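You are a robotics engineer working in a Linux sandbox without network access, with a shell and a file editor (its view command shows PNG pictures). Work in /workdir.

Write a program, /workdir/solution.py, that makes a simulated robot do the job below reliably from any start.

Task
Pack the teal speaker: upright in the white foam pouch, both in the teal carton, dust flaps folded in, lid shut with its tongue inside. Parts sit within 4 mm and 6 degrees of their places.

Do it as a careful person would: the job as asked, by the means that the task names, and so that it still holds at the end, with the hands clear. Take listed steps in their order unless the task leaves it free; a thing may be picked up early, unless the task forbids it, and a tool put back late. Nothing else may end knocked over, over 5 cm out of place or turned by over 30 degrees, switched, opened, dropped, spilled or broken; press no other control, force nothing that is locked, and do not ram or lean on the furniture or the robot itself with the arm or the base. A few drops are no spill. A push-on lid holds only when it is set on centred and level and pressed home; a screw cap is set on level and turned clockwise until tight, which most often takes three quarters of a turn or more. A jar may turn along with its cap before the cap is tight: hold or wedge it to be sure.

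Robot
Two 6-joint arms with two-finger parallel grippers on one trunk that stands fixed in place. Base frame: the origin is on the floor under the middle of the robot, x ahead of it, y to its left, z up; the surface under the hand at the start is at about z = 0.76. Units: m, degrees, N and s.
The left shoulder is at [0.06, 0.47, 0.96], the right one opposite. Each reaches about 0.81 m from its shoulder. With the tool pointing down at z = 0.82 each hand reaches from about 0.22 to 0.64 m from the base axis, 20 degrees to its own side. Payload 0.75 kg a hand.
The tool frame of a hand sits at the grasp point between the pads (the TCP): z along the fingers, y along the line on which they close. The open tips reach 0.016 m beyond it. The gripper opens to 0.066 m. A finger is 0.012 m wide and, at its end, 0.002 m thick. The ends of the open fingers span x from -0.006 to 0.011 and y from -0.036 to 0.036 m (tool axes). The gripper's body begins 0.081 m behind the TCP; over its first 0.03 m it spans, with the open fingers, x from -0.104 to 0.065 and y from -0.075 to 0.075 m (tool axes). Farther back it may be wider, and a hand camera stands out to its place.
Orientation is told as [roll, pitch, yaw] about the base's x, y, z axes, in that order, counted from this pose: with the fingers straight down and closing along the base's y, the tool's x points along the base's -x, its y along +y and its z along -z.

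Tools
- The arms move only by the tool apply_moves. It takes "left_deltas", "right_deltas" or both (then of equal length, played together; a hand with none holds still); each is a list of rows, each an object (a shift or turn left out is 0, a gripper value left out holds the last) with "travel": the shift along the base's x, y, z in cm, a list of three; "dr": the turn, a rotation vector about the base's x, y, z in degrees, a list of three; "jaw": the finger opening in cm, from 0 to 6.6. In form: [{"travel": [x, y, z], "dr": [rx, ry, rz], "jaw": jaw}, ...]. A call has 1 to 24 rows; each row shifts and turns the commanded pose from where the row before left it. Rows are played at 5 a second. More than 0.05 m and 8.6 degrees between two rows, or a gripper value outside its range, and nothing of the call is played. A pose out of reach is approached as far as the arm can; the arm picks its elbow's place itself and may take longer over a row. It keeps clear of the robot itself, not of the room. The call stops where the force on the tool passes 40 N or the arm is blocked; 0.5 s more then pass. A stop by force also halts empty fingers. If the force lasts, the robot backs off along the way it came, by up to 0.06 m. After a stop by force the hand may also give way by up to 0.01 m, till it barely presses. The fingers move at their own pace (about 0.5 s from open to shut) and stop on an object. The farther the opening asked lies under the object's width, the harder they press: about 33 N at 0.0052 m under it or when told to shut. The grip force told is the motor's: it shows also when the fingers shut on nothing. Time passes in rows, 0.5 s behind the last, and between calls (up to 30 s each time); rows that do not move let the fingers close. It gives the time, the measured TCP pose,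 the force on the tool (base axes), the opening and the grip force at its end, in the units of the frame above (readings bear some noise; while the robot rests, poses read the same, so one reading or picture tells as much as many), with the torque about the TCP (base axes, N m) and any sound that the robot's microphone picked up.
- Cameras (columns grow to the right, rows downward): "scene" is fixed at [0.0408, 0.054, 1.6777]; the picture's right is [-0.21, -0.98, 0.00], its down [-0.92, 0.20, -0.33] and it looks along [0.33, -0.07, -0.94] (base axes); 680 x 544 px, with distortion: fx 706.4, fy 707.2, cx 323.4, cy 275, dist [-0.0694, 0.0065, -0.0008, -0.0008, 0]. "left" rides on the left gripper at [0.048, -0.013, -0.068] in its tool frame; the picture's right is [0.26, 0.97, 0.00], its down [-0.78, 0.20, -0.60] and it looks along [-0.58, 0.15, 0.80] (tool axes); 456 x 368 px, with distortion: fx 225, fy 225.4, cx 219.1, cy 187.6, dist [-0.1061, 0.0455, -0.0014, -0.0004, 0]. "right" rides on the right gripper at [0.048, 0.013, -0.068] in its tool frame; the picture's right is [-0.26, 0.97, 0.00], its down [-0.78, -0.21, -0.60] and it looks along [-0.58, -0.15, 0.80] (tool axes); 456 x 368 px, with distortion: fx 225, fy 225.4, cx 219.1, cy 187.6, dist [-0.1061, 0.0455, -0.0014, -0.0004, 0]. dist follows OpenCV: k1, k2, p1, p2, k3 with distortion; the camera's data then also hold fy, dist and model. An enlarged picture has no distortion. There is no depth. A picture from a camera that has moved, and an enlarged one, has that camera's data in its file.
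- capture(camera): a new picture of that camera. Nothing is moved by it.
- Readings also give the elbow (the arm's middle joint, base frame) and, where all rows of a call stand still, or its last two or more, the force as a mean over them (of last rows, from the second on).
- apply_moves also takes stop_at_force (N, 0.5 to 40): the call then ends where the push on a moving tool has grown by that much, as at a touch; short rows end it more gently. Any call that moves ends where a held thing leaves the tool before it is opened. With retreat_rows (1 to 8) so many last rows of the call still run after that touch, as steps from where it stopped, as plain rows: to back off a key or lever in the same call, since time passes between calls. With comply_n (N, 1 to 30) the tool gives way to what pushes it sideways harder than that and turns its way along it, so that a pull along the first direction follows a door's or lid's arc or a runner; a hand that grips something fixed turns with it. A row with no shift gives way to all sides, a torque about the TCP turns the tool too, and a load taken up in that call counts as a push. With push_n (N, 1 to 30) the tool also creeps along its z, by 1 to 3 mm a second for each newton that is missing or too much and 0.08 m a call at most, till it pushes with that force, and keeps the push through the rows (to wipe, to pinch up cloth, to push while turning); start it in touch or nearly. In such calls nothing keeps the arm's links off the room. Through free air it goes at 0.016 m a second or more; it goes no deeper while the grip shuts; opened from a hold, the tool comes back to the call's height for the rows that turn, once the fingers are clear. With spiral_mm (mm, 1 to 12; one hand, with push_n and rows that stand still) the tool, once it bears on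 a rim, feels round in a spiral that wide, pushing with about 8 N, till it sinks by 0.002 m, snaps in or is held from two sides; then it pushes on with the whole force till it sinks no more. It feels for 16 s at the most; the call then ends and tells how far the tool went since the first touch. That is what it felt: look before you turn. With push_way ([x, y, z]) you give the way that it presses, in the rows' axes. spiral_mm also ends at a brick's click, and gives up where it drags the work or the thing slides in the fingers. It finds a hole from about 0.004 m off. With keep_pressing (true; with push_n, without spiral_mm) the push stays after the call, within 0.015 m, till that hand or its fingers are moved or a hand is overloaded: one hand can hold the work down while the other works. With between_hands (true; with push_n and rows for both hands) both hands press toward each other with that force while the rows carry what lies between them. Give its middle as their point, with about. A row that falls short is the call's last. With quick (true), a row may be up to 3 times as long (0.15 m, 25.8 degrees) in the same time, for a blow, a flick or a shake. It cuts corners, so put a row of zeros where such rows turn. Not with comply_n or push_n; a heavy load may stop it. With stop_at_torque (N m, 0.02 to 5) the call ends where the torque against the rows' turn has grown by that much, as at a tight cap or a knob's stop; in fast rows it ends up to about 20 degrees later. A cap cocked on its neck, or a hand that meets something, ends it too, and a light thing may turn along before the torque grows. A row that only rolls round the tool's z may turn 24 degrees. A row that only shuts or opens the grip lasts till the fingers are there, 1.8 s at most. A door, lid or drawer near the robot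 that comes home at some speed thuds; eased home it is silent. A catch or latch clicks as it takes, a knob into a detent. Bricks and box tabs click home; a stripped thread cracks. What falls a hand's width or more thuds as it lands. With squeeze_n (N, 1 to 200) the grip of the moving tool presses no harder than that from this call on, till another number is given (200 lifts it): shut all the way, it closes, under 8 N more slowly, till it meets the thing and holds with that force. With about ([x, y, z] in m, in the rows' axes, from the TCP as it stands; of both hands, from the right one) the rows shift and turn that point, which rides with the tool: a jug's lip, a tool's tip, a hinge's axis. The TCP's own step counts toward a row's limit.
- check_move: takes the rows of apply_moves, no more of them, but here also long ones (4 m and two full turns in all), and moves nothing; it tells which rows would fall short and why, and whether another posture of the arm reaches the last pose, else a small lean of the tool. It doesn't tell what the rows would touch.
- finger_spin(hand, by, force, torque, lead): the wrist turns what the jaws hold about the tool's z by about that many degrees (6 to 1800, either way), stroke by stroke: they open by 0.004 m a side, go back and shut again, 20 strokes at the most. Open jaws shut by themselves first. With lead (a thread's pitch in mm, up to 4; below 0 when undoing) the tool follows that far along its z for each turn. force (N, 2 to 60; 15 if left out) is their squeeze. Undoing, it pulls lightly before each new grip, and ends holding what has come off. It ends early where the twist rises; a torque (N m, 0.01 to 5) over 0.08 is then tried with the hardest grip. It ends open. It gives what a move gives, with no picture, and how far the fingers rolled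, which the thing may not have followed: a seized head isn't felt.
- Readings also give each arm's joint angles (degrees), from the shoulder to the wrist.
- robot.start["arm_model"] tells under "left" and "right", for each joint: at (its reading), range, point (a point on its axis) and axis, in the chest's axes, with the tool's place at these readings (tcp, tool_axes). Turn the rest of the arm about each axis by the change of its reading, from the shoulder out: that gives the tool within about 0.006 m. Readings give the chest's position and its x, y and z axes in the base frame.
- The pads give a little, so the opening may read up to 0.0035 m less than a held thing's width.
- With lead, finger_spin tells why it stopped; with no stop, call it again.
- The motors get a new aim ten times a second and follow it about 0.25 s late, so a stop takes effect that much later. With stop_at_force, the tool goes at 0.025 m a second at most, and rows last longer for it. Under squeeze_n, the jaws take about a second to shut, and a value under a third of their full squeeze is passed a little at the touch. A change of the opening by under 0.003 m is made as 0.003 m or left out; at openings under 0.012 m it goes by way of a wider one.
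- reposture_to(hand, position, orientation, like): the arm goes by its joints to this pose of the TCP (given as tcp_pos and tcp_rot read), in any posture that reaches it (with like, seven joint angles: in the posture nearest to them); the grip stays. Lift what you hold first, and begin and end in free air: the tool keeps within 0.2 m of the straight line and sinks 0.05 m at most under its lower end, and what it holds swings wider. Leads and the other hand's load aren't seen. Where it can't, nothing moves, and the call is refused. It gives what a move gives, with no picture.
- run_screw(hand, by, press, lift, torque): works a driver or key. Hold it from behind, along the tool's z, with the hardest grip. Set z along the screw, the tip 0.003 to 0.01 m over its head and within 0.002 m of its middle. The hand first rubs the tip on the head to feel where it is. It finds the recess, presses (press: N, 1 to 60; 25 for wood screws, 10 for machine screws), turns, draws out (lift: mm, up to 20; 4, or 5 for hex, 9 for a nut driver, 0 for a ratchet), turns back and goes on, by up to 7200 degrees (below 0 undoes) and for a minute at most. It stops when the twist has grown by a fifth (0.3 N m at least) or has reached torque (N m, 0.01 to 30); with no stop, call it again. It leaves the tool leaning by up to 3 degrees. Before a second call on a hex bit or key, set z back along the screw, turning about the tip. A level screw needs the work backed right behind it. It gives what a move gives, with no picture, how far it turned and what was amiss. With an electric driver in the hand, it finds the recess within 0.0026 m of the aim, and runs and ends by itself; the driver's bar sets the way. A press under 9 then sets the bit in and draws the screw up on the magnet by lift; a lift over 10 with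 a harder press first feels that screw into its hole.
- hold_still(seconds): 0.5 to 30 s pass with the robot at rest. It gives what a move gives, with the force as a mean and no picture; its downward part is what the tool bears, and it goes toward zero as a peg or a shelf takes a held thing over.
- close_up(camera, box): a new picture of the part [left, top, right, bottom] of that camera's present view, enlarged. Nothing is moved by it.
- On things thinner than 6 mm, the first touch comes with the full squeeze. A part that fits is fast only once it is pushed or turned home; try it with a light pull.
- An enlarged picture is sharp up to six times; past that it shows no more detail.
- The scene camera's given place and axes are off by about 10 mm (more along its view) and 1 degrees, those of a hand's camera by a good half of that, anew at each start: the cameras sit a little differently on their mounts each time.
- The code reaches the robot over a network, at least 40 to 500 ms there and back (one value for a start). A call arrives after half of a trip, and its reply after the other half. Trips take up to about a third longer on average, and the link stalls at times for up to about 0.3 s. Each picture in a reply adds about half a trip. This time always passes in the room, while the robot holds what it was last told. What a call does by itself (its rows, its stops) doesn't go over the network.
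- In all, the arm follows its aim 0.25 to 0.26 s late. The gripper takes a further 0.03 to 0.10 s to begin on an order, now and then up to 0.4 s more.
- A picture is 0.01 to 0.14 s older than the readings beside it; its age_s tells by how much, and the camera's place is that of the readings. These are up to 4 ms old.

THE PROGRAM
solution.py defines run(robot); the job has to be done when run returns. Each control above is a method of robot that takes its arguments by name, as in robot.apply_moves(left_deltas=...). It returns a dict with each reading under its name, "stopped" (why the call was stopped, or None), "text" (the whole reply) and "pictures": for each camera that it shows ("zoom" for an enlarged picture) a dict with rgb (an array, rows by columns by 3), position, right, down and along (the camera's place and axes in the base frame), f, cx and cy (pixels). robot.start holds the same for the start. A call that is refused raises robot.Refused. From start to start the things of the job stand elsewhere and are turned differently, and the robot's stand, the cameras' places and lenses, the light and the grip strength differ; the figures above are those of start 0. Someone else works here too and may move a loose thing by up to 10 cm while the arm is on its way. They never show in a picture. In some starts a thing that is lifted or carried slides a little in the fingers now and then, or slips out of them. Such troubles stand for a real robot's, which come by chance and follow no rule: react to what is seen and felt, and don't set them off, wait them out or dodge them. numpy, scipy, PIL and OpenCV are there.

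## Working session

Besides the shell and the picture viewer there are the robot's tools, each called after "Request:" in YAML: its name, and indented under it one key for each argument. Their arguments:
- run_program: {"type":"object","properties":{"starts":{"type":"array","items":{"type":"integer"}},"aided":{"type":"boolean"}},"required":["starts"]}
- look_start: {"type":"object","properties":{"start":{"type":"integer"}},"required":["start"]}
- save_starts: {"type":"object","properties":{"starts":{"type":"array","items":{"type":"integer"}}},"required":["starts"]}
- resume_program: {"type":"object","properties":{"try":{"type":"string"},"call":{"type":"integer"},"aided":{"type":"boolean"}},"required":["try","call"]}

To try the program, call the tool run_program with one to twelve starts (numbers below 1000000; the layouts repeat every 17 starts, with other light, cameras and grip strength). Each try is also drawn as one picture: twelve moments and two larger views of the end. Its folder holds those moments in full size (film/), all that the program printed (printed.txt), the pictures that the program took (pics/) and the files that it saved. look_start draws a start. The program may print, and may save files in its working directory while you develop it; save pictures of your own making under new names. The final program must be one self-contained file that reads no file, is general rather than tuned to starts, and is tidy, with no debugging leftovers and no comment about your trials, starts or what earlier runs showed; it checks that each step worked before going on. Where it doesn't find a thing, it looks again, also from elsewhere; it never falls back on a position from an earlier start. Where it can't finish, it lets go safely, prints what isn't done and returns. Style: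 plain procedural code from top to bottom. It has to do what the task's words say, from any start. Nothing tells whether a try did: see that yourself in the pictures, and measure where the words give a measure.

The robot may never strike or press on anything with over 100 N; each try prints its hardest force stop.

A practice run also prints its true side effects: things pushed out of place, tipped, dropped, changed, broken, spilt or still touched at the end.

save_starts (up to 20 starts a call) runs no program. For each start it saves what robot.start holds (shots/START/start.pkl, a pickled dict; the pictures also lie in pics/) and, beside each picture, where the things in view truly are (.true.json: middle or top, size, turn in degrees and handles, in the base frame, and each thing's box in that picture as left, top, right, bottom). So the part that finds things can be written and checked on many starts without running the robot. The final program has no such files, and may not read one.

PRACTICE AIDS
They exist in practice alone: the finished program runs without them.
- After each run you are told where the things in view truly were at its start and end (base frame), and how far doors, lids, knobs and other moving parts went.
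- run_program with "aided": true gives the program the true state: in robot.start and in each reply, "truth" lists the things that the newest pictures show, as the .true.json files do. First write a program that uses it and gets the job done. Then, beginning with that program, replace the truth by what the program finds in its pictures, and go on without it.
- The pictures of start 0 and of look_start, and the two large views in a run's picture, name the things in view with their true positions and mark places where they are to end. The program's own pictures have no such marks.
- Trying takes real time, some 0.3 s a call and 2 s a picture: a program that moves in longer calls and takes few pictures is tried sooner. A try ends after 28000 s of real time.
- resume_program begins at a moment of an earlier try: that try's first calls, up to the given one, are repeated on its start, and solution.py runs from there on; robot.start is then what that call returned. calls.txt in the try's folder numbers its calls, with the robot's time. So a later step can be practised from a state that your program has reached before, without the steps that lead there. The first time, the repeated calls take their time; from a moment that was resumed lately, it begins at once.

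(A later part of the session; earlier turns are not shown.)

```bash
cd /workdir; cat dev/dbg.py; cat dev/mock.py; cat dev/build.sh
```

```text
"""Development wrapper: logs truth, calls and fit overlays of main.py."""
import sys, time, pickle, os; sys.path.insert(0, '/workdir')
import numpy as np, cv2
import main as m
from main import *
from PIL import Image
np.set_printoptions(precision=2, suppress=True, linewidth=200)
S = dict(truth={}, n=0, calls=0, out=open('dbg.txt', 'w'), t0=time.time(), fits=[])
NAMES = {'teal carton': 'carton', 'white foam pouch': 'pouch', 'teal speaker': 'speaker', 'left teal dust flap': 'f+', 'right teal dust flap': 'f-', 'teal carton lid': 'lid', 'tongue of the teal carton': 'tongue'}
def log(*a):
    print(f"[{S['calls']}]", *a, file=S['out'], flush=True)
def note(r):
    for t in r.get('truth') or []:
        if t['name'] in NAMES: S['truth'][NAMES[t['name']]] = t
def state(short=False):
    o = []
    for n, t in sorted(S['truth'].items()):
        if short and n not in ('pouch', 'speaker'): continue
        o.append(f"{n} {t['now']}" if 'now' in t else f"{n[:3]} {np.round(np.array(t['centre'])*1000).astype(int).tolist()} {t.get('yaw')} t{t.get('tilt')}")
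    return ' '.join(o)
def true_pose(n):
    t = S['truth'][n]; return frame(rz(t['yaw']*DEG), [*t['centre'][:2], t['centre'][2]-t['size'][2]/2])
def six(T): x = to_six(T); return np.r_[x[:3]*1000, x[3:]/DEG]
class Proxy:
    def __init__(s, robot): s.r = robot; s.start = robot.start; s.Refused = robot.Refused; note(robot.start)
    def __getattr__(s, k):
        f = getattr(s.r, k)
        def call(**kw):
            r = f(**kw); S['calls'] += 1; note(r); S['clock'] = r.get('clock', S.get('clock', 0))
            extra = [l for l in r['text'].split('\n') if l and not l.startswith(('left_', 'right_', 'chest', 'clock', 'taken', 'left joints', 'right joints', 'truth')) and 'times;' not in l]
            if r.get('stopped') or extra: log('  !', k, r.get('stopped'), ' | '.join(extra)[:300])
            return r
        return call
def overlay(pic, mesh, T, others, q, use=None):
    e = m.outline(mesh, T, others); img = pic['rgb'].copy()
    for p, s in zip(pixels(pic, apply(T, e['P'])), is_strong(e)):
        if np.abs(p).max() < 3000: cv2.circle(img, tuple(np.round(p*16).astype(int)), 16, (255, 0, 0) if s else (0, 0, 255), -1, cv2.LINE_AA, 4)
    cv2.putText(img, f"{S['n']} c{S['calls']} q{q:.2f}", (4, 16), 0, 0.55, (255, 255, 0), 2)
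    Image.fromarray(img).save(f"fit_{S['n']:03d}.jpg", quality=85); S['n'] += 1
_fit = m.fit
def fit(pic, mesh, T, others=(), *a, **k):
    U, q = _fit(pic, mesh, T, others, *a, **k); overlay(pic, mesh, U, others, q); S['q'] = q
    return U, q
m.fit = fit
def wrap(name, before=None, after=None):
    f = getattr(m, name)
    def g(*a, **k):
        x = before(*a, **k) if before else None
        try: r = f(*a, **k)
        except Trouble as e: log('FAIL', name, e, 'fit', S['n']-1, S.get('q')); raise
        if after: after(x, r, *a, **k)
        return r
    setattr(m, name, g); globals()[name] = g
def clock(): return S.get('clock', 0)
def after_look(before, r, arm, things, name, *a, **k):
    T = hand(arm) @ arm['mount'] @ r[1]
    log('look', arm['side'][0], name, 'fit', S['n']-1, f"q{S['q']:.2f}", 'change', six(inv(before) @ things[name]['pose'])[[0, 1, 2, 5]].round(1), 'tilt', (T[:2, 2]/DEG).round(1),
        *(('vs truth', ((things[name]['pose']-true_pose(name))[:3, 3]*1000).round(1)) if name in S['truth'] else ()))
wrap('look', lambda arm, things, name, *a, **k: things[name]['pose'], after_look)
wrap('find_fingers', None, lambda x, r, arm: log('fingers', arm['side'][0], f'q{r[1]:.2f}', six(inv(arm['given']) @ r[0])))
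wrap('find_in_scene', None, lambda x, r, robot, pic, thing: log('scene', thing['name'], f"q{S.get('q', 0):.2f}", None if r is None else six(r)[[0, 1, 5]].round()))
err = lambda arm, H, point: ((apply(hand(arm), point)-apply(H, point))*1000).round(1)
def before_settle(arm, H, point, **k): S['settle'] = (H, point, [err(arm, H, point)])
def after_settle(x, r, arm, H, point, **k): log('  settle', *S.pop('settle')[2], 'turn', six(inv(H) @ hand(arm))[3:].round(1))
wrap('settle', before_settle, after_settle)
wrap('drive', None, lambda x, r, arm, *a, **k: 'settle' in S and S['settle'][2].append(err(arm, *S['settle'][:2])))
wrap('set_jaw', None, lambda x, r, arm, gap, **k: log('  jaw', gap, k, arm['gap'], r.get(arm['side']+'_finger_force')))
wrap('lower', None, lambda x, r, arm, above, H, point: log('  lower', err(arm, H, point)))
wrap('measure_hold', lambda arm: arm['hold'], lambda x, r, arm: log('hold', 'fit', S['n']-1, f"q{S['q']:.2f}", 'gap', arm['gap'], 'change', six(inv(x @ shift(z=0.08)) @ arm['hold'] @ shift(z=0.08)).round(1), 'tips', (apply(inv(arm['hold']), TIP)*1000).round(1), state(True)))
wrap('next_move', None, lambda x, r, *a: log('== move', r[0], r[1]['side'], 'pitch', round(tilt_of(frame(DOWN) @ r[2])/DEG), r[3] if isinstance(r[3], str) else six(r[3])[[0, 1, 5]].round(), f't={clock()} real={time.time()-S["t0"]:.0f}'))
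def checkpoint(arms, things, area=None, *a):
    pickle.dump(([{k: v for k, v in arm.items() if k != 'robot'} for arm in arms], things, area, S['truth']), open(f"ck_{S['calls']}.pkl", 'wb'))
    log('checkpoint', S['calls'], state(), f't={clock()} real={time.time()-S["t0"]:.0f}')
def restore(robot, run, call):
    arms, things, area, truth = pickle.load(open(f'/workdir/runs/{run}/ck_{call}.pkl', 'rb'))
    S['calls'] = call; S['truth'] = truth; robot = Proxy(robot)
    for arm in arms: arm['robot'] = robot
    return robot, arms, things, area
wrap('carry_next', None, lambda x, r, *a: checkpoint(*a))
"""A kinematic stand-in for the simulator: renders the program's own meshes. For logic tests only."""
import sys, json, pickle, copy; sys.path.insert(0, '/workdir')
import numpy as np, cv2
import main as m
from main import *
COL = {DARK: (35, 35, 38), SHADE: (120, 120, 118), WHITE: (235, 235, 230), TEAL: (10, 170, 165)}
N = {'teal carton': 'carton', 'white foam pouch': 'pouch', 'teal speaker': 'speaker'}
def render(meshes, view, f, cx, cy, size, edge):
    w, h = size; S = 2; img = np.zeros((h*S, w*S, 3), np.uint8); img[:] = (150, 120, 80); zb = np.zeros((h*S, w*S), np.float32)
    table = slab(rect(edge, 0.9, -0.7, 0.7), TABLE-0.02, TABLE, [DARK]*3)
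    u, v = np.meshgrid((np.arange(w*S)-(S-1)/2)/S, (np.arange(h*S)-(S-1)/2)/S)
    d = np.stack([(u-cx)/f, (v-cy)/f, np.ones_like(u)], -1).astype(np.float32) @ np.float32(view[:3, :3].T)
    t = (TABLE-view[2, 3])/np.minimum(d[..., 2], -1e-6); img[view[0, 3]+t*d[..., 0] > edge] = (48, 46, 46)
    mesh = moved(join(meshes), inv(view)); C = mesh['V'][mesh['F']]
    for c, col in zip(C, mesh['C']):
        vol = np.linalg.det(c)
        if vol >= 0 or c[:, 2].max() < 0.005: continue
        if c[:, 2].min() < 0.003: x0, y0, x1, y1 = 0, 0, w*S, h*S
        else:
            p = (c[:, :2]/c[:, 2:]*f+[cx, cy])*S
            x0, y0 = np.maximum(p.min(0)-2, 0).astype(int); x1, y1 = np.minimum(p.max(0)+3, [w*S, h*S]).astype(int)
        if x1 <= x0 or y1 <= y0: continue
        X, Y = np.float32((u[0, x0:x1]-cx)/f)[None], np.float32((v[y0:y1, 0]-cy)/f)[:, None]
        e = [np.cross(c[i], c[i-1]) for i in range(3)]; a, b, cc = (np.float32(k[0])*X+np.float32(k[1])*Y+np.float32(k[2]) for k in e)
        near = (a+b+cc)/np.float32(-vol); ok = (a >= 0) & (b >= 0) & (cc >= 0) & (near > zb[y0:y1, x0:x1])
        zb[y0:y1, x0:x1][ok] = near[ok]; img[y0:y1, x0:x1][ok] = (12, 12, 12) if col == 99 else COL[col]
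    return cv2.resize(img, (w, h), interpolation=cv2.INTER_AREA)
class Mock:
    class Refused(Exception): pass
    def __init__(s, layout, hook=None, edge=0.2):
        s.start = pickle.load(open(f'/workdir/shots/{layout}/start.pkl', 'rb')); s.hook = hook; s.edge = edge
        s.pose = {N[t['name']]: frame(rz(t['yaw']*DEG), [*t['centre'][:2], TABLE]) for t in json.load(open(f'/workdir/shots/{layout}/pics/000_scene.true.json'))['things'] if t['name'] in N}
        s.folds = OPEN_FOLDS.copy(); s.inside = {}; s.clock = 0; s.n = 0; s.held = {}; s.events = []
        s.tool = {k: tool_read(s.start, k) for k in ('left', 'right')}; s.gap = {k: WIDE for k in s.tool}
        s.given = {k: inv(s.tool[k]) @ camera_of(s.start['pictures'][k]) for k in s.tool}
        s.mount = {k: s.given[k] @ shift(0.004, -0.003, 0.002) for k in s.tool}
        s.arm = {k: new_arm(s, k) for k in s.tool}
        s.cmd = dict(s.tool); s.q = {k: a['q'].copy() for k, a in s.arm.items()}; s.rng = np.random.default_rng(layout)
        for p in s.start['pictures'].values(): p.pop('dist', None); p.pop('fy', None)
    def place(s, n, T):
        for k, c in s.inside.items():
            if c == n: s.place(k, T @ inv(s.pose[n]) @ s.pose[k])
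        s.pose[n] = T
    def reply(s, **k):
        r = dict(stopped=None, text='', clock=round(s.clock, 1), **k); s.n += 1
        for side, T in s.tool.items():
            r[side+'_tcp_pos'] = T[:3, 3].round(4).tolist(); r[side+'_tcp_rot'] = Rotation.from_matrix(T[:3, :3] @ DOWN).as_euler('xyz', degrees=True).round(1).tolist()
            r[side+'_grip_width'] = s.gap[side]; r[side+'_force'] = [0, 0, 0]
        r['truth'] = [dict(name=k, centre=(s.pose[n][:3, 3]+[0, 0, HEIGHT[n]/2]).tolist(), size=[0, 0, HEIGHT[n]], yaw=round(yaw_of(s.pose[n])/DEG), tilt=round(tilt_of(s.pose[n])/DEG)) for k, n in N.items()]
        if s.hook: s.hook(s)
        return r
    def drop(s, side):
        n, _ = s.held.pop(side); T = s.pose[n]; z = TABLE
        for c in ('pouch', 'carton'):
            if c != n and s.inside.get(c) != n and norm((s.pose[c]-T)[:2, 3]) < 0.02 and n != 'carton' and n not in s.inside:
                s.inside[n] = c; z = s.pose[c][2, 3]+FLOOR[c]
        s.events.append(f'{n} falls {(T[2,3]-z)*1000:.0f} into {s.inside.get(n)}'); s.place(n, frame(rz(yaw_of(T)), [*T[:2, 3], z]))
    def apply_moves(s, left_deltas=None, right_deltas=None, **k):
        for side, rows in (('left', left_deltas), ('right', right_deltas)):
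            for row in rows or []:
                t, d = np.array(row.get('travel', [0, 0, 0]))/100, np.array(row.get('dr', [0, 0, 0]))*DEG
                assert len(rows) <= 24 and norm(t) <= 0.05 and norm(d) <= 8.6*DEG and 0 <= row.get('jaw', 1) <= 6.6000001
                s.cmd[side] = frame(turn(d) @ s.cmd[side][:3, :3], s.cmd[side][:3, 3]+t); s.clock += 0.2
                qc = inverse(s.arm[side], s.cmd[side]); P = np.array([.27, .92, .2, .1, .25, .15])*DEG
                if qc[2] < 13*DEG or (np.abs(qc[[3, 5]]) > 175*DEG).any(): s.events.append(f'limit {np.round(qc/DEG)}')
                s.q[side] = np.clip(s.q[side], qc-P, qc+P)+s.rng.normal(0, 0.03*DEG, 6); T = s.tool[side] = forward(s.arm[side], s.q[side])
                if side in s.held: s.place(s.held[side][0], T @ s.held[side][1])
                if 'jaw' in row:
                    if side in s.held:
                        if row['jaw']/100 > s.gap[side]: s.drop(side); s.gap[side] = row['jaw']/100
                    else:
                        s.gap[side] = row['jaw']/100
                        for n in ('pouch', 'speaker'):
                            p = apply(inv(s.pose[n]) @ T, TIP)
                            if row['jaw'] < 5 and abs(p[0]) < 0.03 and abs(p[1]) < 0.008 and 0.03 < p[2] < HEIGHT[n]-0.004 and side not in s.held:
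                                s.held[side] = (n, inv(T) @ s.pose[n]); s.gap[side] = 2*HALF_SIZE[n][1]; s.inside.pop(n, None)
                s.touch(side)
        s.clock += 0.6
        return s.reply()
    def touch(s, side):
        for sign in (1, -1):
            tip = apply(inv(s.pose['carton']) @ s.tool[side], TIP+[0, sign*s.gap[side]/2, 0])
            for i, (y, z, x, L) in enumerate([(FLAP_HINGE[0]-tip[0], tip[2]-FLAP_HINGE[1], tip[1], FLAP_LENGTH), (FLAP_HINGE[0]+tip[0], tip[2]-FLAP_HINGE[1], tip[1], FLAP_LENGTH), (tip[1]-LID_HINGE[0], tip[2]-LID_HINGE[1], tip[0], LID_LENGTH)]):
                a = np.arctan2(z, y)
                if abs(x) < 0.02 and 0.015 < np.hypot(y, z) < L and 0 < s.folds[i]-a < 25*DEG and s.tool[side][2, 3] < 0.97 and side not in s.held: s.folds[i] = max(a, 0)
    def picture(s, camera, box=None):
        lens = s.start['pictures'][camera]; h, w = lens['rgb'].shape[:2]
        told = camera_of(lens) if camera == 'scene' else s.tool[camera] @ s.given[camera]
        view = told @ shift(0.004, -0.003, 0.005) if camera == 'scene' else s.tool[camera] @ s.mount[camera]
        box = box or [0, 0, w, h]; k = min(w/(box[2]-box[0]), h/(box[3]-box[1]), 6); size = (int((box[2]-box[0])*k), int((box[3]-box[1])*k))
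        f, cx, cy = lens['f']*k, (lens['cx']-box[0])*k, (lens['cy']-box[1])*k
        meshes = [moved(speaker_mesh(), s.pose['speaker']), moved(pouch_mesh(), s.pose['pouch']), moved(carton_mesh(s.folds), s.pose['carton'])]
        for side in s.tool: g = fingers_mesh(s.gap[side]); meshes.append(moved(dict(g, C=g['C']*0+99), s.tool[side]))
        s.clock += 0.1
        return dict(rgb=render(meshes, view, f, cx, cy, size, s.edge), position=told[:3, 3], right=told[:3, 0], down=told[:3, 1], along=told[:3, 2], f=f, cx=cx, cy=cy)
    def capture(s, camera): return s.reply(pictures={camera: s.picture(camera)})
    def close_up(s, camera, box): return s.reply(pictures={'zoom': s.picture(camera, box)})
    def hold_still(s, seconds): return s.reply()
    def report(s):
        six = lambda T: (to_six(T)*np.repeat([1000, 1/DEG], 3)).round(1)[[0, 1, 2, 5]].tolist()
        return f"t={s.clock:.0f} calls={s.n} {s.events} spe {six(inv(s.pose['pouch']) @ s.pose['speaker'])} pou {six(inv(s.pose['carton']) @ s.pose['pouch'])} folds {(s.folds/DEG).round()}"
if __name__ == '__main__':
    import os; os.makedirs('/tmp/mock', exist_ok=True); os.chdir('/tmp/mock'); sys.path.insert(0, '/workdir/dev'); import dbg
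    for layout in map(int, sys.argv[1:]):
        r = Mock(layout); m.run(dbg.Proxy(r)); print(layout, r.report())
#!/bin/sh
cat /workdir/src/*.py > /workdir/main.py
```

Request:
run_program:
  starts: [8,1,5]
  aided: true

```text
start 8: the program ran to its end; ended at 198 s after 123 calls; force stops 0; side effects: none; picture: runs/012_start8/film.png
truly, at the start (base frame, m): teal carton middle [0.42, 0.173, 0.819], turned -47.0 degrees; white foam pouch middle [0.443, -0.155, 0.805], turned -137.0 degrees; teal speaker middle [0.395, -0.016, 0.808], turned -81.0 degrees; right teal dust flap middle [0.373, 0.221, 0.889], turned to 132.0 degrees (shut 0.0, open 90.0); tongue of the teal carton middle [0.362, 0.119, 0.926], turned to 100.0 degrees (shut 90.0, open 0.0); teal carton lid middle [0.376, 0.132, 0.899], turned to 140.1 degrees (shut 0.0, open 90.0); left teal dust flap middle [0.464, 0.122, 0.889], turned to 132.0 degrees (shut 0.0, open 90.0); right dust flap middle [0.621, 0.218, 0.894], turned to 90.0 degrees (shut 0.0, open 90.0); tuck flap middle [0.653, 0.162, 0.952], turned to 12.0 degrees (shut 90.0, open 0.0); left dust flap middle [0.623, 0.106, 0.894], turned to 90.0 degrees (shut 0.0, open 90.0); carton lid middle [0.655, 0.162, 0.911], turned to 90.0 degrees (shut 0.0, open 90.0); volume knob middle [0.554, 0.033, 0.85], turned to 60.0 degrees (shut 0.0, open 120.0); speaker carton middle [0.621, 0.162, 0.819], turned 91.0 degrees; power key middle [0.557, 0.006, 0.846], slid to -0.0 (shut 0.0, open 0.002); right dust flap middle [0.695, 0.225, 0.894], turned to 90.0 degrees (shut 0.0, open 90.0); portable speaker middle [0.555, 0.008, 0.802], turned -86.0 degrees
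truly, at the end (base frame, m): teal carton middle [0.42, 0.173, 0.819], turned -47.0 degrees; white foam pouch middle [0.276, -0.004, 0.805], turned -90.0 degrees; teal speaker middle [0.278, -0.007, 0.812], turned -90.0 degrees; tongue of the teal carton middle [0.362, 0.119, 0.926], turned to 100.0 degrees (shut 90.0, open 0.0); teal carton lid middle [0.376, 0.132, 0.899], turned to 140.1 degrees (shut 0.0, open 90.0); left teal dust flap middle [0.464, 0.122, 0.889], turned to 132.0 degrees (shut 0.0, open 90.0); right teal dust flap middle [0.373, 0.221, 0.889], turned to 132.0 degrees (shut 0.0, open 90.0); check scale tare button middle [0.274, -0.485, 0.779], slid to -0.0 (shut 0.0, open 0.002); check scale middle [0.36, -0.43, 0.769], turned -90.0 degrees; volume knob middle [0.554, 0.033, 0.85], turned to 60.0 degrees (shut 0.0, open 120.0); power key middle [0.557, 0.006, 0.846], slid to -0.0 (shut 0.0, open 0.002); volume knob middle [0.563, -0.087, 0.85], turned to 60.0 degrees (shut 0.0, open 120.0); carrying strap middle [0.558, -0.036, 0.809], turned to -0.0 degrees (shut 0.0, open 180.0); power key middle [0.562, -0.114, 0.846], slid to -0.0 (shut 0.0, open 0.002); portable speaker middle [0.555, 0.008, 0.802], turned -86.0 degrees; portable speaker middle [0.56, -0.112, 0.802], turned -96.0 degrees
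truly, parts that move: right teal dust flap turns from 0 (shut) to 90 (open) degrees: 132 at the start, 132 to 132 on the way, 132 at the end; tongue of the teal carton turns from 90 (shut) to 0 (open) degrees: 100 at the start, 100 to 100 on the way, 100 at the end; teal carton lid turns from 0 (shut) to 90 (open) degrees: 140.1 at the start, 140.1 to 140.1 on the way, 140.1 at the end; left teal dust flap turns from 0 (shut) to 90 (open) degrees: 132 at the start, 132 to 132 on the way, 132 at the end; right dust flap turns from 0 (shut) to 90 (open) degrees: 90 at the start, 90 to 90 on the way, 90 at the end; tuck flap turns from 90 (shut) to 0 (open) degrees: 12 at the start, 12 to 12 on the way, 12 at the end; left dust flap turns from 0 (shut) to 90 (open) degrees: 90 at the start, 90 to 90 on the way, 90 at the end; carton lid turns from 0 (shut) to 90 (open) degrees: 90 at the start, 90 to 90 on the way, 90 at the end
the right hand met something on its way down
speaker 0.7086092715231788 [   0.     -2.51   -2.57    1.05   -0.13 -179.85]
the pouch is not where it was seen before
the pouch is not where it was seen before

start 1: the program ran to its end; ended at 166 s after 111 calls; force stops 0; side effects: pouch is still touched; picture: runs/012_start1/film.png
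truly, at the start (base frame, m): teal carton middle [0.46, 0.149, 0.819], turned -169.0 degrees; white foam pouch middle [0.416, -0.03, 0.805], turned 156.0 degrees; teal speaker middle [0.42, -0.175, 0.808], turned -88.0 degrees; volume knob middle [0.665, -0.207, 0.85], turned to 60.0 degrees (shut 0.0, open 120.0); power key middle [0.662, -0.114, 0.846], slid to -0.0 (shut 0.0, open 0.002); left teal dust flap middle [0.394, 0.138, 0.889], turned to 132.0 degrees (shut 0.0, open 90.0); power key middle [0.667, -0.234, 0.846], slid to -0.0 (shut 0.0, open 0.002); volume knob middle [0.663, -0.087, 0.85], turned to 60.0 degrees (shut 0.0, open 120.0); carrying strap middle [0.655, -0.156, 0.809], turned to -0.0 degrees (shut 0.0, open 180.0); portable speaker middle [0.66, -0.112, 0.802], turned -96.0 degrees; check scale middle [0.46, -0.43, 0.769], turned -90.0 degrees; portable speaker middle [0.665, -0.232, 0.802], turned -87.0 degrees; power key middle [0.657, 0.006, 0.846], slid to -0.0 (shut 0.0, open 0.002); volume knob middle [0.654, 0.033, 0.85], turned to 60.0 degrees (shut 0.0, open 120.0); check scale tare button middle [0.374, -0.485, 0.779], slid to -0.0 (shut 0.0, open 0.002); right teal dust flap middle [0.525, 0.165, 0.889], turned to 132.0 degrees (shut 0.0, open 90.0)
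truly, at the end (base frame, m): teal carton middle [0.456, 0.15, 0.819], turned -168.0 degrees; white foam pouch middle [0.308, 0.499, 1.016], turned 178.0 degrees; check scale tare button middle [0.374, -0.485, 0.779], slid to -0.0 (shut 0.0, open 0.002); tongue of the teal carton middle [0.439, 0.231, 0.922], turned to 100.0 degrees (shut 90.0, open 0.0); check scale middle [0.46, -0.43, 0.769], turned -90.0 degrees; teal carton lid middle [0.444, 0.21, 0.897], turned to 144.6 degrees (shut 0.0, open 90.0); left teal dust flap middle [0.39, 0.138, 0.889], turned to 132.0 degrees (shut 0.0, open 90.0); right teal dust flap middle [0.522, 0.166, 0.889], turned to 132.0 degrees (shut 0.0, open 90.0)
truly, parts that move: volume knob turns from 0 (shut) to 120 (open) degrees: 60 at the start, 60 to 60 on the way, 60 at the end; power key slides from 0 (shut) to 2 (open) mm: -0 at the start, -0 to -0 on the way, -0 at the end; left teal dust flap turns from 0 (shut) to 90 (open) degrees: 132 at the start, 132 to 132 on the way, 132 at the end; volume knob turns from 0 (shut) to 120 (open) degrees: 60 at the start, 60 to 60 on the way, 60 at the end; carrying strap turns from 0 (shut) to 180 (open) degrees: -0 at the start, -0 to -0 on the way, -0 at the end; volume knob turns from 0 (shut) to 120 (open) degrees: 60 at the start, 60 to 60 on the way, 60 at the end; check scale tare button slides from 0 (shut) to 2 (open) mm: -0 at the start, -0 to -0 on the way, -0 at the end; right teal dust flap turns from 0 (shut) to 90 (open) degrees: 132 at the start, 132 to 132 on the way, 132 at the end
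speaker 0.7737226277372263 [-1.72  1.3  -0.98  0.23  0.42  0.82]
the left hand met something on its way down
the left hand met something on its way down
the carton is not in sight

start 5: the program crashed; ended at 342 s after 183 calls; force stops 1, the hardest at 44 N; side effects: gift tuck is still touched; picture: runs/012_start5/film.png
truly, at the start (base frame, m): teal carton middle [0.398, 0.143, 0.819], turned 32.0 degrees; white foam pouch middle [0.481, -0.149, 0.805], turned -92.0 degrees; teal speaker middle [0.348, -0.042, 0.808], turned 95.0 degrees; left teal dust flap middle [0.456, 0.177, 0.889], turned to 132.0 degrees (shut 0.0, open 90.0); right teal dust flap middle [0.342, 0.106, 0.889], turned to 132.0 degrees (shut 0.0, open 90.0); tongue of the teal carton middle [0.44, 0.076, 0.926], turned to 100.0 degrees (shut 90.0, open 0.0); teal carton lid middle [0.429, 0.093, 0.899], turned to 140.1 degrees (shut 0.0, open 90.0); power key middle [0.612, -0.064, 0.846], slid to -0.0 (shut 0.0, open 0.002); volume knob middle [0.613, -0.037, 0.85], turned to 60.0 degrees (shut 0.0, open 120.0); volume knob middle [0.615, -0.157, 0.85], turned to 60.0 degrees (shut 0.0, open 120.0); volume knob middle [0.604, 0.083, 0.85], turned to 60.0 degrees (shut 0.0, open 120.0); carrying strap middle [0.605, -0.106, 0.809], turned to -0.0 degrees (shut 0.0, open 180.0); power key middle [0.617, -0.184, 0.846], slid to -0.0 (shut 0.0, open 0.002); portable speaker middle [0.61, -0.061, 0.802], turned -96.0 degrees; right dust flap middle [0.671, 0.268, 0.894], turned to 90.0 degrees (shut 0.0, open 90.0); power key middle [0.607, 0.056, 0.846], slid to -0.0 (shut 0.0, open 0.002)
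truly, at the end (base frame, m): teal carton middle [0.373, 0.161, 0.82], turned 26.0 degrees; white foam pouch middle [0.37, 0.161, 0.81], turned 23.0 degrees; teal speaker middle [0.369, 0.159, 0.817], turned 22.0 degrees; tongue of the teal carton middle [0.38, 0.147, 0.939], turned to 110.0 degrees (shut 90.0, open 0.0); teal carton lid middle [0.385, 0.135, 0.91], turned to 77.0 degrees (shut 0.0, open 90.0); right teal dust flap middle [0.337, 0.14, 0.887], turned to 35.6 degrees (shut 0.0, open 90.0); left teal dust flap middle [0.412, 0.176, 0.887], turned to 35.6 degrees (shut 0.0, open 90.0); volume knob middle [0.604, 0.083, 0.85], turned to 60.0 degrees (shut 0.0, open 120.0); check scale tare button middle [0.324, -0.435, 0.779], slid to -0.0 (shut 0.0, open 0.002); power key middle [0.607, 0.056, 0.846], slid to -0.0 (shut 0.0, open 0.002); portable speaker middle [0.605, 0.059, 0.802], turned -86.0 degrees; left dust flap middle [0.673, 0.156, 0.894], turned to 90.0 degrees (shut 0.0, open 90.0); carrying strap middle [0.608, 0.014, 0.809], turned to -0.0 degrees (shut 0.0, open 180.0); check scale middle [0.41, -0.38, 0.769], turned -90.0 degrees; right dust flap middle [0.671, 0.268, 0.894], turned to 90.0 degrees (shut 0.0, open 90.0); volume knob middle [0.613, -0.037, 0.85], turned to 60.0 degrees (shut 0.0, open 120.0)
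truly, parts that move: left teal dust flap turns from 0 (shut) to 90 (open) degrees: 132 at the start, -0 to 133.1 on the way, 35.6 at the end; right teal dust flap turns from 0 (shut) to 90 (open) degrees: 132 at the start, -0 to 133 on the way, 35.6 at the end; tongue of the teal carton turns from 90 (shut) to 0 (open) degrees: 100 at the start, 100 to 110 on the way, 110 at the end; teal carton lid turns from 0 (shut) to 90 (open) degrees: 140.1 at the start, 77 to 170 on the way, 77 at the end; power key slides from 0 (shut) to 2 (open) mm: -0 at the start, -0 to -0 on the way, -0 at the end; volume knob turns from 0 (shut) to 120 (open) degrees: 60 at the start, 60 to 60 on the way, 60 at the end; volume knob turns from 0 (shut) to 120 (open) degrees: 60 at the start, 60 to 60 on the way, 60 at the end; volume knob turns from 0 (shut) to 120 (open) degrees: 60 at the start, 60 to 60 on the way, 60 at the end
the right hand met something on its way down
speaker 0.9259259259259259 [   1.35    0.5     0.98    0.72   -0.91 -179.95]
the left hand met something on its way down
pouch 0.4899328859060403 [ -2.61  -0.4    3.94  -0.22  -0.05 178.21]
Traceback (most recent call last):
  File "solution.py", line 12, in run
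    drive(arm, [joints_for(arm, H) for H in chunk], touching=True)
    ~~~~~^^^^^^^^^^^^^^^^^^^^^^^^^^^^^^^^^^^^^^^^^^^^^^^^^^^^^^^^^
  File "/workdir/dev/dbg.py", line 49, in g
    try: r = f(*a, **k)
             ~^^^^^^^^^
  File "/workdir/main.py", line 464, in drive
    raise Trouble('the %s arm was stopped: %s' % (side, reply['stopped']))
main.Trouble: the left arm was stopped: stopped in row 10 (left hand): the force on the tool passed its limit at 44 N (the readings are from after the stop); the commanded pose is now the measured one
```

```bash
cd /workdir; cut -c1-260 runs/012_start5/dbg.txt
```

```text
[4] scene speaker q0.36 [342. -45.  95.]
[5] scene pouch q1.00 [ 476. -153.   88.]
[6] scene carton q0.85 [393. 141.  31.]
[7] fingers r q0.98 [  1.27   0.89 -12.09   0.02  -0.05   0.04]
[9] fingers r q0.79 [-0.59 -0.2  -5.33 -0.   -0.01 -0.  ]
[10] look r pouch fit 7 q1.00 change [ 4.7 -2.3 -0.3  1.1] tilt [-0. -0.] vs truth [-2.7  0.6 -0.3]
[12] fingers r q0.95 [  1.22   0.92 -12.11   0.03   0.     0.12]
[13] look r pouch fit 9 q1.00 change [-0.  -1.3  0.2  0. ] tilt [0.1 0. ] vs truth [-1.4  0.6 -0.1]
[15] look r pouch fit 10 q1.00 change [-1.1  1.5  0.3 -0.7] tilt [-0.4 -0.1] vs truth [-2.9 -0.5  0.2]
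[17] look r pouch fit 11 q0.99 change [ 0.3  0.1 -0.2  0. ] tilt [-0.2 -0.3] vs truth [-3.  -0.2  0. ]
[19] look r pouch fit 12 q1.00 change [-0.1 -0.2  0.2 -0. ] tilt [ 0.2 -0.1] vs truth [-2.8 -0.3  0.2]
[19] == move pouch right pitch 0 [446. -82. 120.] t=37.4 real=116
[21] look r pouch fit 13 q1.00 change [-0.3  0.  -0.1  0. ] tilt [-0.1 -0.2] vs truth [-2.8 -0.6  0.1]
[23] look r pouch fit 14 q1.00 change [ 0.2 -0.4 -0.5 -0. ] tilt [ 0.1 -0.2] vs truth [-2.4 -0.4 -0.4]
[25]   settle [-1.4 -0.4 -0.7] [-0.5 -0.6 -1.9] turn [ 0.5  0.  -0. ]
[26]   lower [1.6 1.1 1.2]
[28]   settle [1.6 1.1 2.2] [-1.6  0.1 -0.5] [-0.6 -0.6 -1.4] turn [-0.   0.2  0.1]
[29]   jaw 0 {'squeeze_n': 3} 0.0574 2.2
[30] hold fit 14 q1.00 gap 0.0568 change [ 0.  0.  0.  0. -0.  0.] tips [-1.5 -0.2 78.1] pou [480, -151, 828] -92.0 t0 spe [348, -42, 808] 95.0 t0
[31] hold fit 14 q1.00 gap 0.0568 change [ 0.  0.  0.  0. -0.  0.] tips [-1.5 -0.2 78.1] pou [449, -82, 825] -61.0 t0 spe [348, -42, 808] 95.0 t0
[32]   lower [4.  3.4 2.6]
[33]   jaw 0 {'squeeze_n': 3} 0.0568 1.2
[34]   jaw 0.066 {} 0.0661 0.0
[37] look r pouch fit 15 q0.98 change [-0.4 -0.3 -0.   0.2] tilt [ 0.2 -0.2] vs truth [-2.1 -0.6 -0. ]
[37] checkpoint 37 car [398, 143, 819] 32.0 t0 f+ 132.0 f- 132.0 lid 140.1 pou [453, -78, 805] -61.0 t0 spe [348, -42, 808] 95.0 t0 tongue 100.0 t=69.3 real=211
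[37] == move speaker right pitch 0 pouch t=69.3 real=214
[40] look r speaker fit 16 q0.95 change [-1.5 -0.3 -1.5  0.4] tilt [ 0. -0.] vs truth [-3.5 -0.8 -1.5]
[42] look r speaker fit 17 q0.87 change [-0.9  0.1 -0.7 -0. ] tilt [0. 0.] vs truth [-3.5 -1.8 -2.2]
[44]   settle [-1.2 -0.   1.1] [0.2 0.4 0.5] turn [-0.1  0.3  0.2]
[45]   lower [-0.  -0.2  0.2]
[45]   settle [-0.  -0.2  1.2] turn [-0.1  0.4  0.2]
[46]   jaw 0 {'squeeze_n': 25} 0.0518 23.1
[48] hold fit 18 q0.94 gap 0.0518 change [-0.5  0.   0.1  0.6  0.1 -0. ] tips [ 0.1 -1.  72.8] pou [453, -78, 805] -61.0 t0 spe [344, -47, 829] 95.0 t1
[51] look r pouch fit 19 q1.00 change [ 1.3  0.5 -0.2  0.1] tilt [-0. -0.] vs truth [-3.2  0.3 -0.2]
[53] hold fit 20 q0.98 gap 0.0515 change [ 0.3 -0.1 -2.3  0.9 -0.1  0. ] tips [-0.2 -1.  75.1] pou [453, -78, 805] -61.0 t0 spe [453, -78, 908] -61.0 t2
[60]   settle [ 2.4  2.2 -0.3] [-1.7 -1.5  3.4] [2.  3.2 1.2] [-1.4 -1.3 -4.5] [ 0.  -2.5 -3.1] [ 0.2  2.2 -3.7] [-1.4 -2.  -4. ] turn [-0.5  0.   0.1]
[62] FAIL lower the right hand met something on its way down fit 20 0.9814814814814815
[62] FAIL carry_next the right hand met something on its way down fit 20 0.9814814814814815
[66] scene pouch q1.00 [447. -82. 119.]
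[67] scene carton q0.91 [393. 140.  31.]
[67] == move speaker right pitch 2 pouch t=128.4 real=427
[69] look r pouch fit 24 q1.00 change [ 0.4  0.6 -0.4  0.7] tilt [-0. -0.] vs truth [-3.8  0.  -0.4]
[71] hold fit 25 q0.98 gap 0.0515 change [-0.  -0.2 -6.9  0.6  0.6 -0.1] tips [-0.2 -0.8 82. ] pou [453, -78, 805] -61.0 t0 spe [455, -71, 919] -61.0 t1
[76]   settle [ 1.9  3.1 -3.1] [-1.4 -2.7 -0.3] [1.8 2.2 0. ] [-0.9  0.   0.5] [ 0.3 -0.1  1.9] turn [0.1 0.1 0.2]
[77]   lower [ 1.5  0.8 -1.6]
[78]   lower [-0.3 -2.2  3.2]
[84]   settle [-0.3 -2.2  8.2] [-3.5 -3.  -0.4] [ 1.1  0.  -1.5] [ 1.2  0.3 -2.3] [-1.7  0.1 -1.7] [ 1.1  0.6 -2.1] [ 1.9  0.6 -2.2] turn [ 0.2  0.1 -0. ]
[85]   jaw 0 {'squeeze_n': 3} 0.0521 2.6
[86]   jaw 0.055999999999999994 {} 0.0563 0.1
[89] look r pouch fit 26 q0.78 change [-1.3  4.8  0.2 -0.5] tilt [-0.1 -0.2] vs truth [-2.3 -0.5 -0.3]
[89] checkpoint 89 car [398, 143, 819] 32.0 t0 f+ 132.0 f- 132.0 lid 140.1 pou [448, -81, 805] -61.0 t0 spe [446, -82, 812] -61.0 t0 tongue 100.0 t=168.2 real=540
[89] == move pouch left pitch 20 carton t=168.2 real=540
[91] fingers l q0.86 [ 1.63  2.7  -5.63 -0.05 -0.01  0.15]
[93] fingers l q0.96 [ 1.75  2.63 -5.13 -0.07 -0.02  0.17]
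[94] look l carton fit 30 q0.92 change [-3.7 -1.5 -0.8  1.2] tilt [-0.1  0. ] vs truth [-5.2 -2.1 -0.8]
[96] fingers l q0.98 [ 1.6   2.68 -5.42 -0.05 -0.02  0.16]
[97] look l carton fit 32 q0.93 change [-4.3  1.4  0.3 -1.2] tilt [-0.3 -0.1] vs truth [-9.6 -3.2 -0.4]
[99] look l carton fit 33 q0.80 change [-0.2  2.2  0.7 -0.1] tilt [-0.1  0.1] vs truth [-10.9  -1.5   0.2]
[101] look l carton fit 34 q0.97 change [-0.4 -1.1  0.5 -0.2] tilt [ 0.8 -0.2] vs truth [-10.7  -2.6   0.7]
[103] look l carton fit 35 q0.88 change [ 0.2 -0.3 -1.2  0.1] tilt [0.  0.1] vs truth [-10.4  -2.7  -0.5]
[105] look l pouch fit 36 q0.79 change [ 0.   9.8  1.7 -1.1] tilt [ 0.7 -1.3] vs truth [-10.9  -5.3   1.4]
[107] look l pouch fit 37 q0.68 change [-1.3  0.9 -0.1 -0.3] tilt [ 0.4 -1.7] vs truth [-11.   -6.8   1.3]
[109]   settle [ 1.3 -0.8  1.6] [-0.5  0.4 -2.5] turn [ 0.6  0.  -0.2]
[111] FAIL lower the left hand met something on its way down fit 37 0.6789473684210526
[111] FAIL carry_next the left hand met something on its way down fit 37 0.6789473684210526
[114] scene pouch q0.58 [443. -85. 119.]
[115] scene carton q0.88 [393. 140.  31.]
[117] look r pouch fit 41 q0.74 change [-0.1  0.5 -0.4  0.7] tilt [0.  0.2] vs truth [-2.6 -0.7 -0.4]
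[117] == move pouch left pitch 20 carton t=228.7 real=697
[120] look l pouch fit 42 q0.83 change [-0.6 10.5  1.  -1.2] tilt [ 0.1 -1.1] vs truth [-11.6  -6.4   0.6]
[122] look l pouch fit 43 q0.68 change [-0.4 -0.1  0.2 -0.3] tilt [ 0.5 -1.4] vs truth [-11.3  -6.7   0.8]
[129]   settle [-2.1  2.  -1.5] [ 0.9 -2.6 -0.2] [ -1.6   3.  -12.2] [-0.9  1.9 -1.2] [ 2.  -1.9 12.3] [ 1.5 -0.5  1.8] [-2.7  2.  -7.3] turn [ 0.5  0.7 -0.1]
[130]   lower [ 0.9 -1.3  4.7]
[132]   settle [ 0.9 -1.3  5.7] [ 2.4 -1.1  2. ] [-0.9 -0.5  1.3] turn [ 0.2 -0.3 -0.1]
[133]   jaw 0 {'squeeze_n': 25} 0.0566 22.6
[135] hold fit 44 q0.48 gap 0.0566 change [-0.3 -0.3  0.2 -0.1 -0.7 -0.3] tips [ 0.9  2.2 82.4] pou [443, -79, 825] -61.0 t1 spe [443, -79, 832] -61.0 t1
[138] look l carton fit 45 q0.85 change [-11.1   0.8  -0.9  -0.7] tilt [0. 0.] vs truth [-13.1  -4.3  -0.9]
[140] hold fit 46 q0.55 gap 0.0566 change [ 0.8  0.   1.7 -0.2  2.3  0.7] tips [ 0.1  2.2 80.7] pou [394, 144, 930] 33.0 t2 spe [394, 143, 937] 33.0 t2
[144]   settle [ 1.4 -4.4  2.8] [0.4 0.7 1.9] [-0.2 -1.9  2.1] [ 0.1  0.  -2.1] turn [-0.1 -0.1  0.3]
[145]   lower [ 0.1 -0.   0.4]
[146]   lower [-0.4  1.6  1.3]
[150]   settle [-0.4  1.6  6.3] [ 0.2  0.8 -0.6] [-1.3  0.9 -2.6] [ 1.4  1.3 -2. ] [-0.2  0.5 -2.7] turn [ 0.2  0.3 -0.3]
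[151]   jaw 0 {'squeeze_n': 3} 0.0574 3.9
[152]   jaw 0.066 {} 0.0619 0.2
[154]   ! apply_moves None heard: thud
[156] look l carton fit 48 q0.68 change [-29.5  23.8  -0.5  -6.3] tilt [-0.1 -0.5] vs truth [-10.6  -4.   -1.5]
[156] checkpoint 156 car [358, 148, 819] 25.0 t0 f+ 133.1 f- 133.0 lid 152.2 pou [355, 147, 809] 23.0 t0 spe [353, 148, 816] 21.0 t0 tongue 100.4 t=290.0 real=926
[159]   settle [ 0.9 -1.6  0.3] [-0.5 -2.   1.4] [-1.7  1.   1.5] turn [-0.2  0.3 -0.1]
[161] fold 0 [2.1 0.  0. ] car [358, 148, 819] 25.0 t0 f+ 96.7 f- 133.0 lid 152.3 pou [355, 147, 809] 23.0 t0 spe [353, 148, 816] 21.0 t0 tongue 100.4
[163] fold 0 [ 2.1 -2.6 -2. ] car [358, 148, 819] 25.0 t0 f+ 30.1 f- 133.0 lid 152.3 pou [355, 147, 809] 23.0 t0 spe [353, 148, 816] 21.0 t0 tongue 100.4
[164]   ! apply_moves None heard: thud
[165] fold 0 [ 2.7 -2.9 11.1] car [358, 147, 819] 25.0 t1 f+ -0.0 f- 133.0 lid 152.4 pou [355, 147, 810] 23.0 t1 spe [354, 147, 817] 21.0 t1 tongue 100.4
[167] up car [358, 148, 819] 25.0 t0 f+ 39.8 f- 133.0 lid 152.4 pou [355, 147, 809] 23.0 t0 spe [354, 148, 816] 21.0 t0 tongue 100.4
[167] checkpoint 167 car [358, 148, 819] 25.0 t0 f+ 39.8 f- 133.0 lid 152.4 pou [355, 147, 809] 23.0 t0 spe [354, 148, 816] 21.0 t0 tongue 100.4 t=310.2 real=996
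[168]   settle [ 0.7 -2.4  1. ] turn [ 0.  -0.5 -0.1]
[170] fold 1 [-1.5  2.6 -0.3] car [358, 148, 819] 25.0 t0 f+ 39.9 f- 92.8 lid 152.4 pou [355, 147, 809] 23.0 t0 spe [354, 148, 816] 21.0 t0 tongue 100.4
[172] fold 1 [-4.1 -1.2 -1.6] car [365, 149, 819] 26.0 t0 f+ 30.3 f- 50.6 lid 152.5 pou [362, 148, 809] 24.0 t0 spe [360, 148, 816] 23.0 t0 tongue 100.4
[173]   ! apply_moves None heard: thud
[174] fold 1 [-1.1 -2.7 11. ] car [375, 152, 819] 26.0 t0 f+ 10.0 f- -0.0 lid 152.5 pou [373, 151, 809] 24.0 t0 spe [370, 151, 816] 23.0 t0 tongue 100.4
[176] up car [375, 152, 819] 26.0 t0 f+ 39.7 f- 39.8 lid 152.6 pou [373, 151, 809] 24.0 t0 spe [371, 152, 816] 23.0 t0 tongue 100.5
[176] checkpoint 176 car [375, 152, 819] 26.0 t0 f+ 39.7 f- 39.8 lid 152.6 pou [373, 151, 809] 24.0 t0 spe [371, 152, 816] 23.0 t0 tongue 100.5 t=325.1 real=1053
[178]   settle [ 1.1 -2.6 -1.2] [-2.8  0.4 -2. ] turn [-0.1  0.2  0.2]
[180] fold 2 [ 3.2 -3.3  8.7] car [371, 163, 819] 26.0 t0 f+ 40.1 f- 40.2 lid 123.5 pou [369, 162, 809] 23.0 t0 spe [367, 161, 816] 22.0 t0 tongue 110.0
[182] fold 2 [ 4.  -5.2 18. ] car [373, 161, 820] 26.0 t2 f+ 39.5 f- 39.5 lid 77.7 pou [370, 161, 810] 23.0 t2 spe [369, 159, 817] 22.0 t2 tongue 110.0
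[183]   ! apply_moves stopped in row 10 (left hand): the force on the tool passed its limit at 44 N (the readings are from after the stop); the commanded pose is now the measured one stops so far: 1, the hardest at 44 N | stopped in row 10 (left hand): the for
[183] FAIL drive the left arm was stopped: stopped in row 10 (left hand): the force on the tool passed its limit at 44 N (the readings are from after the stop); the commanded pose is now the measured one fit 49 0.4899328859060403
```

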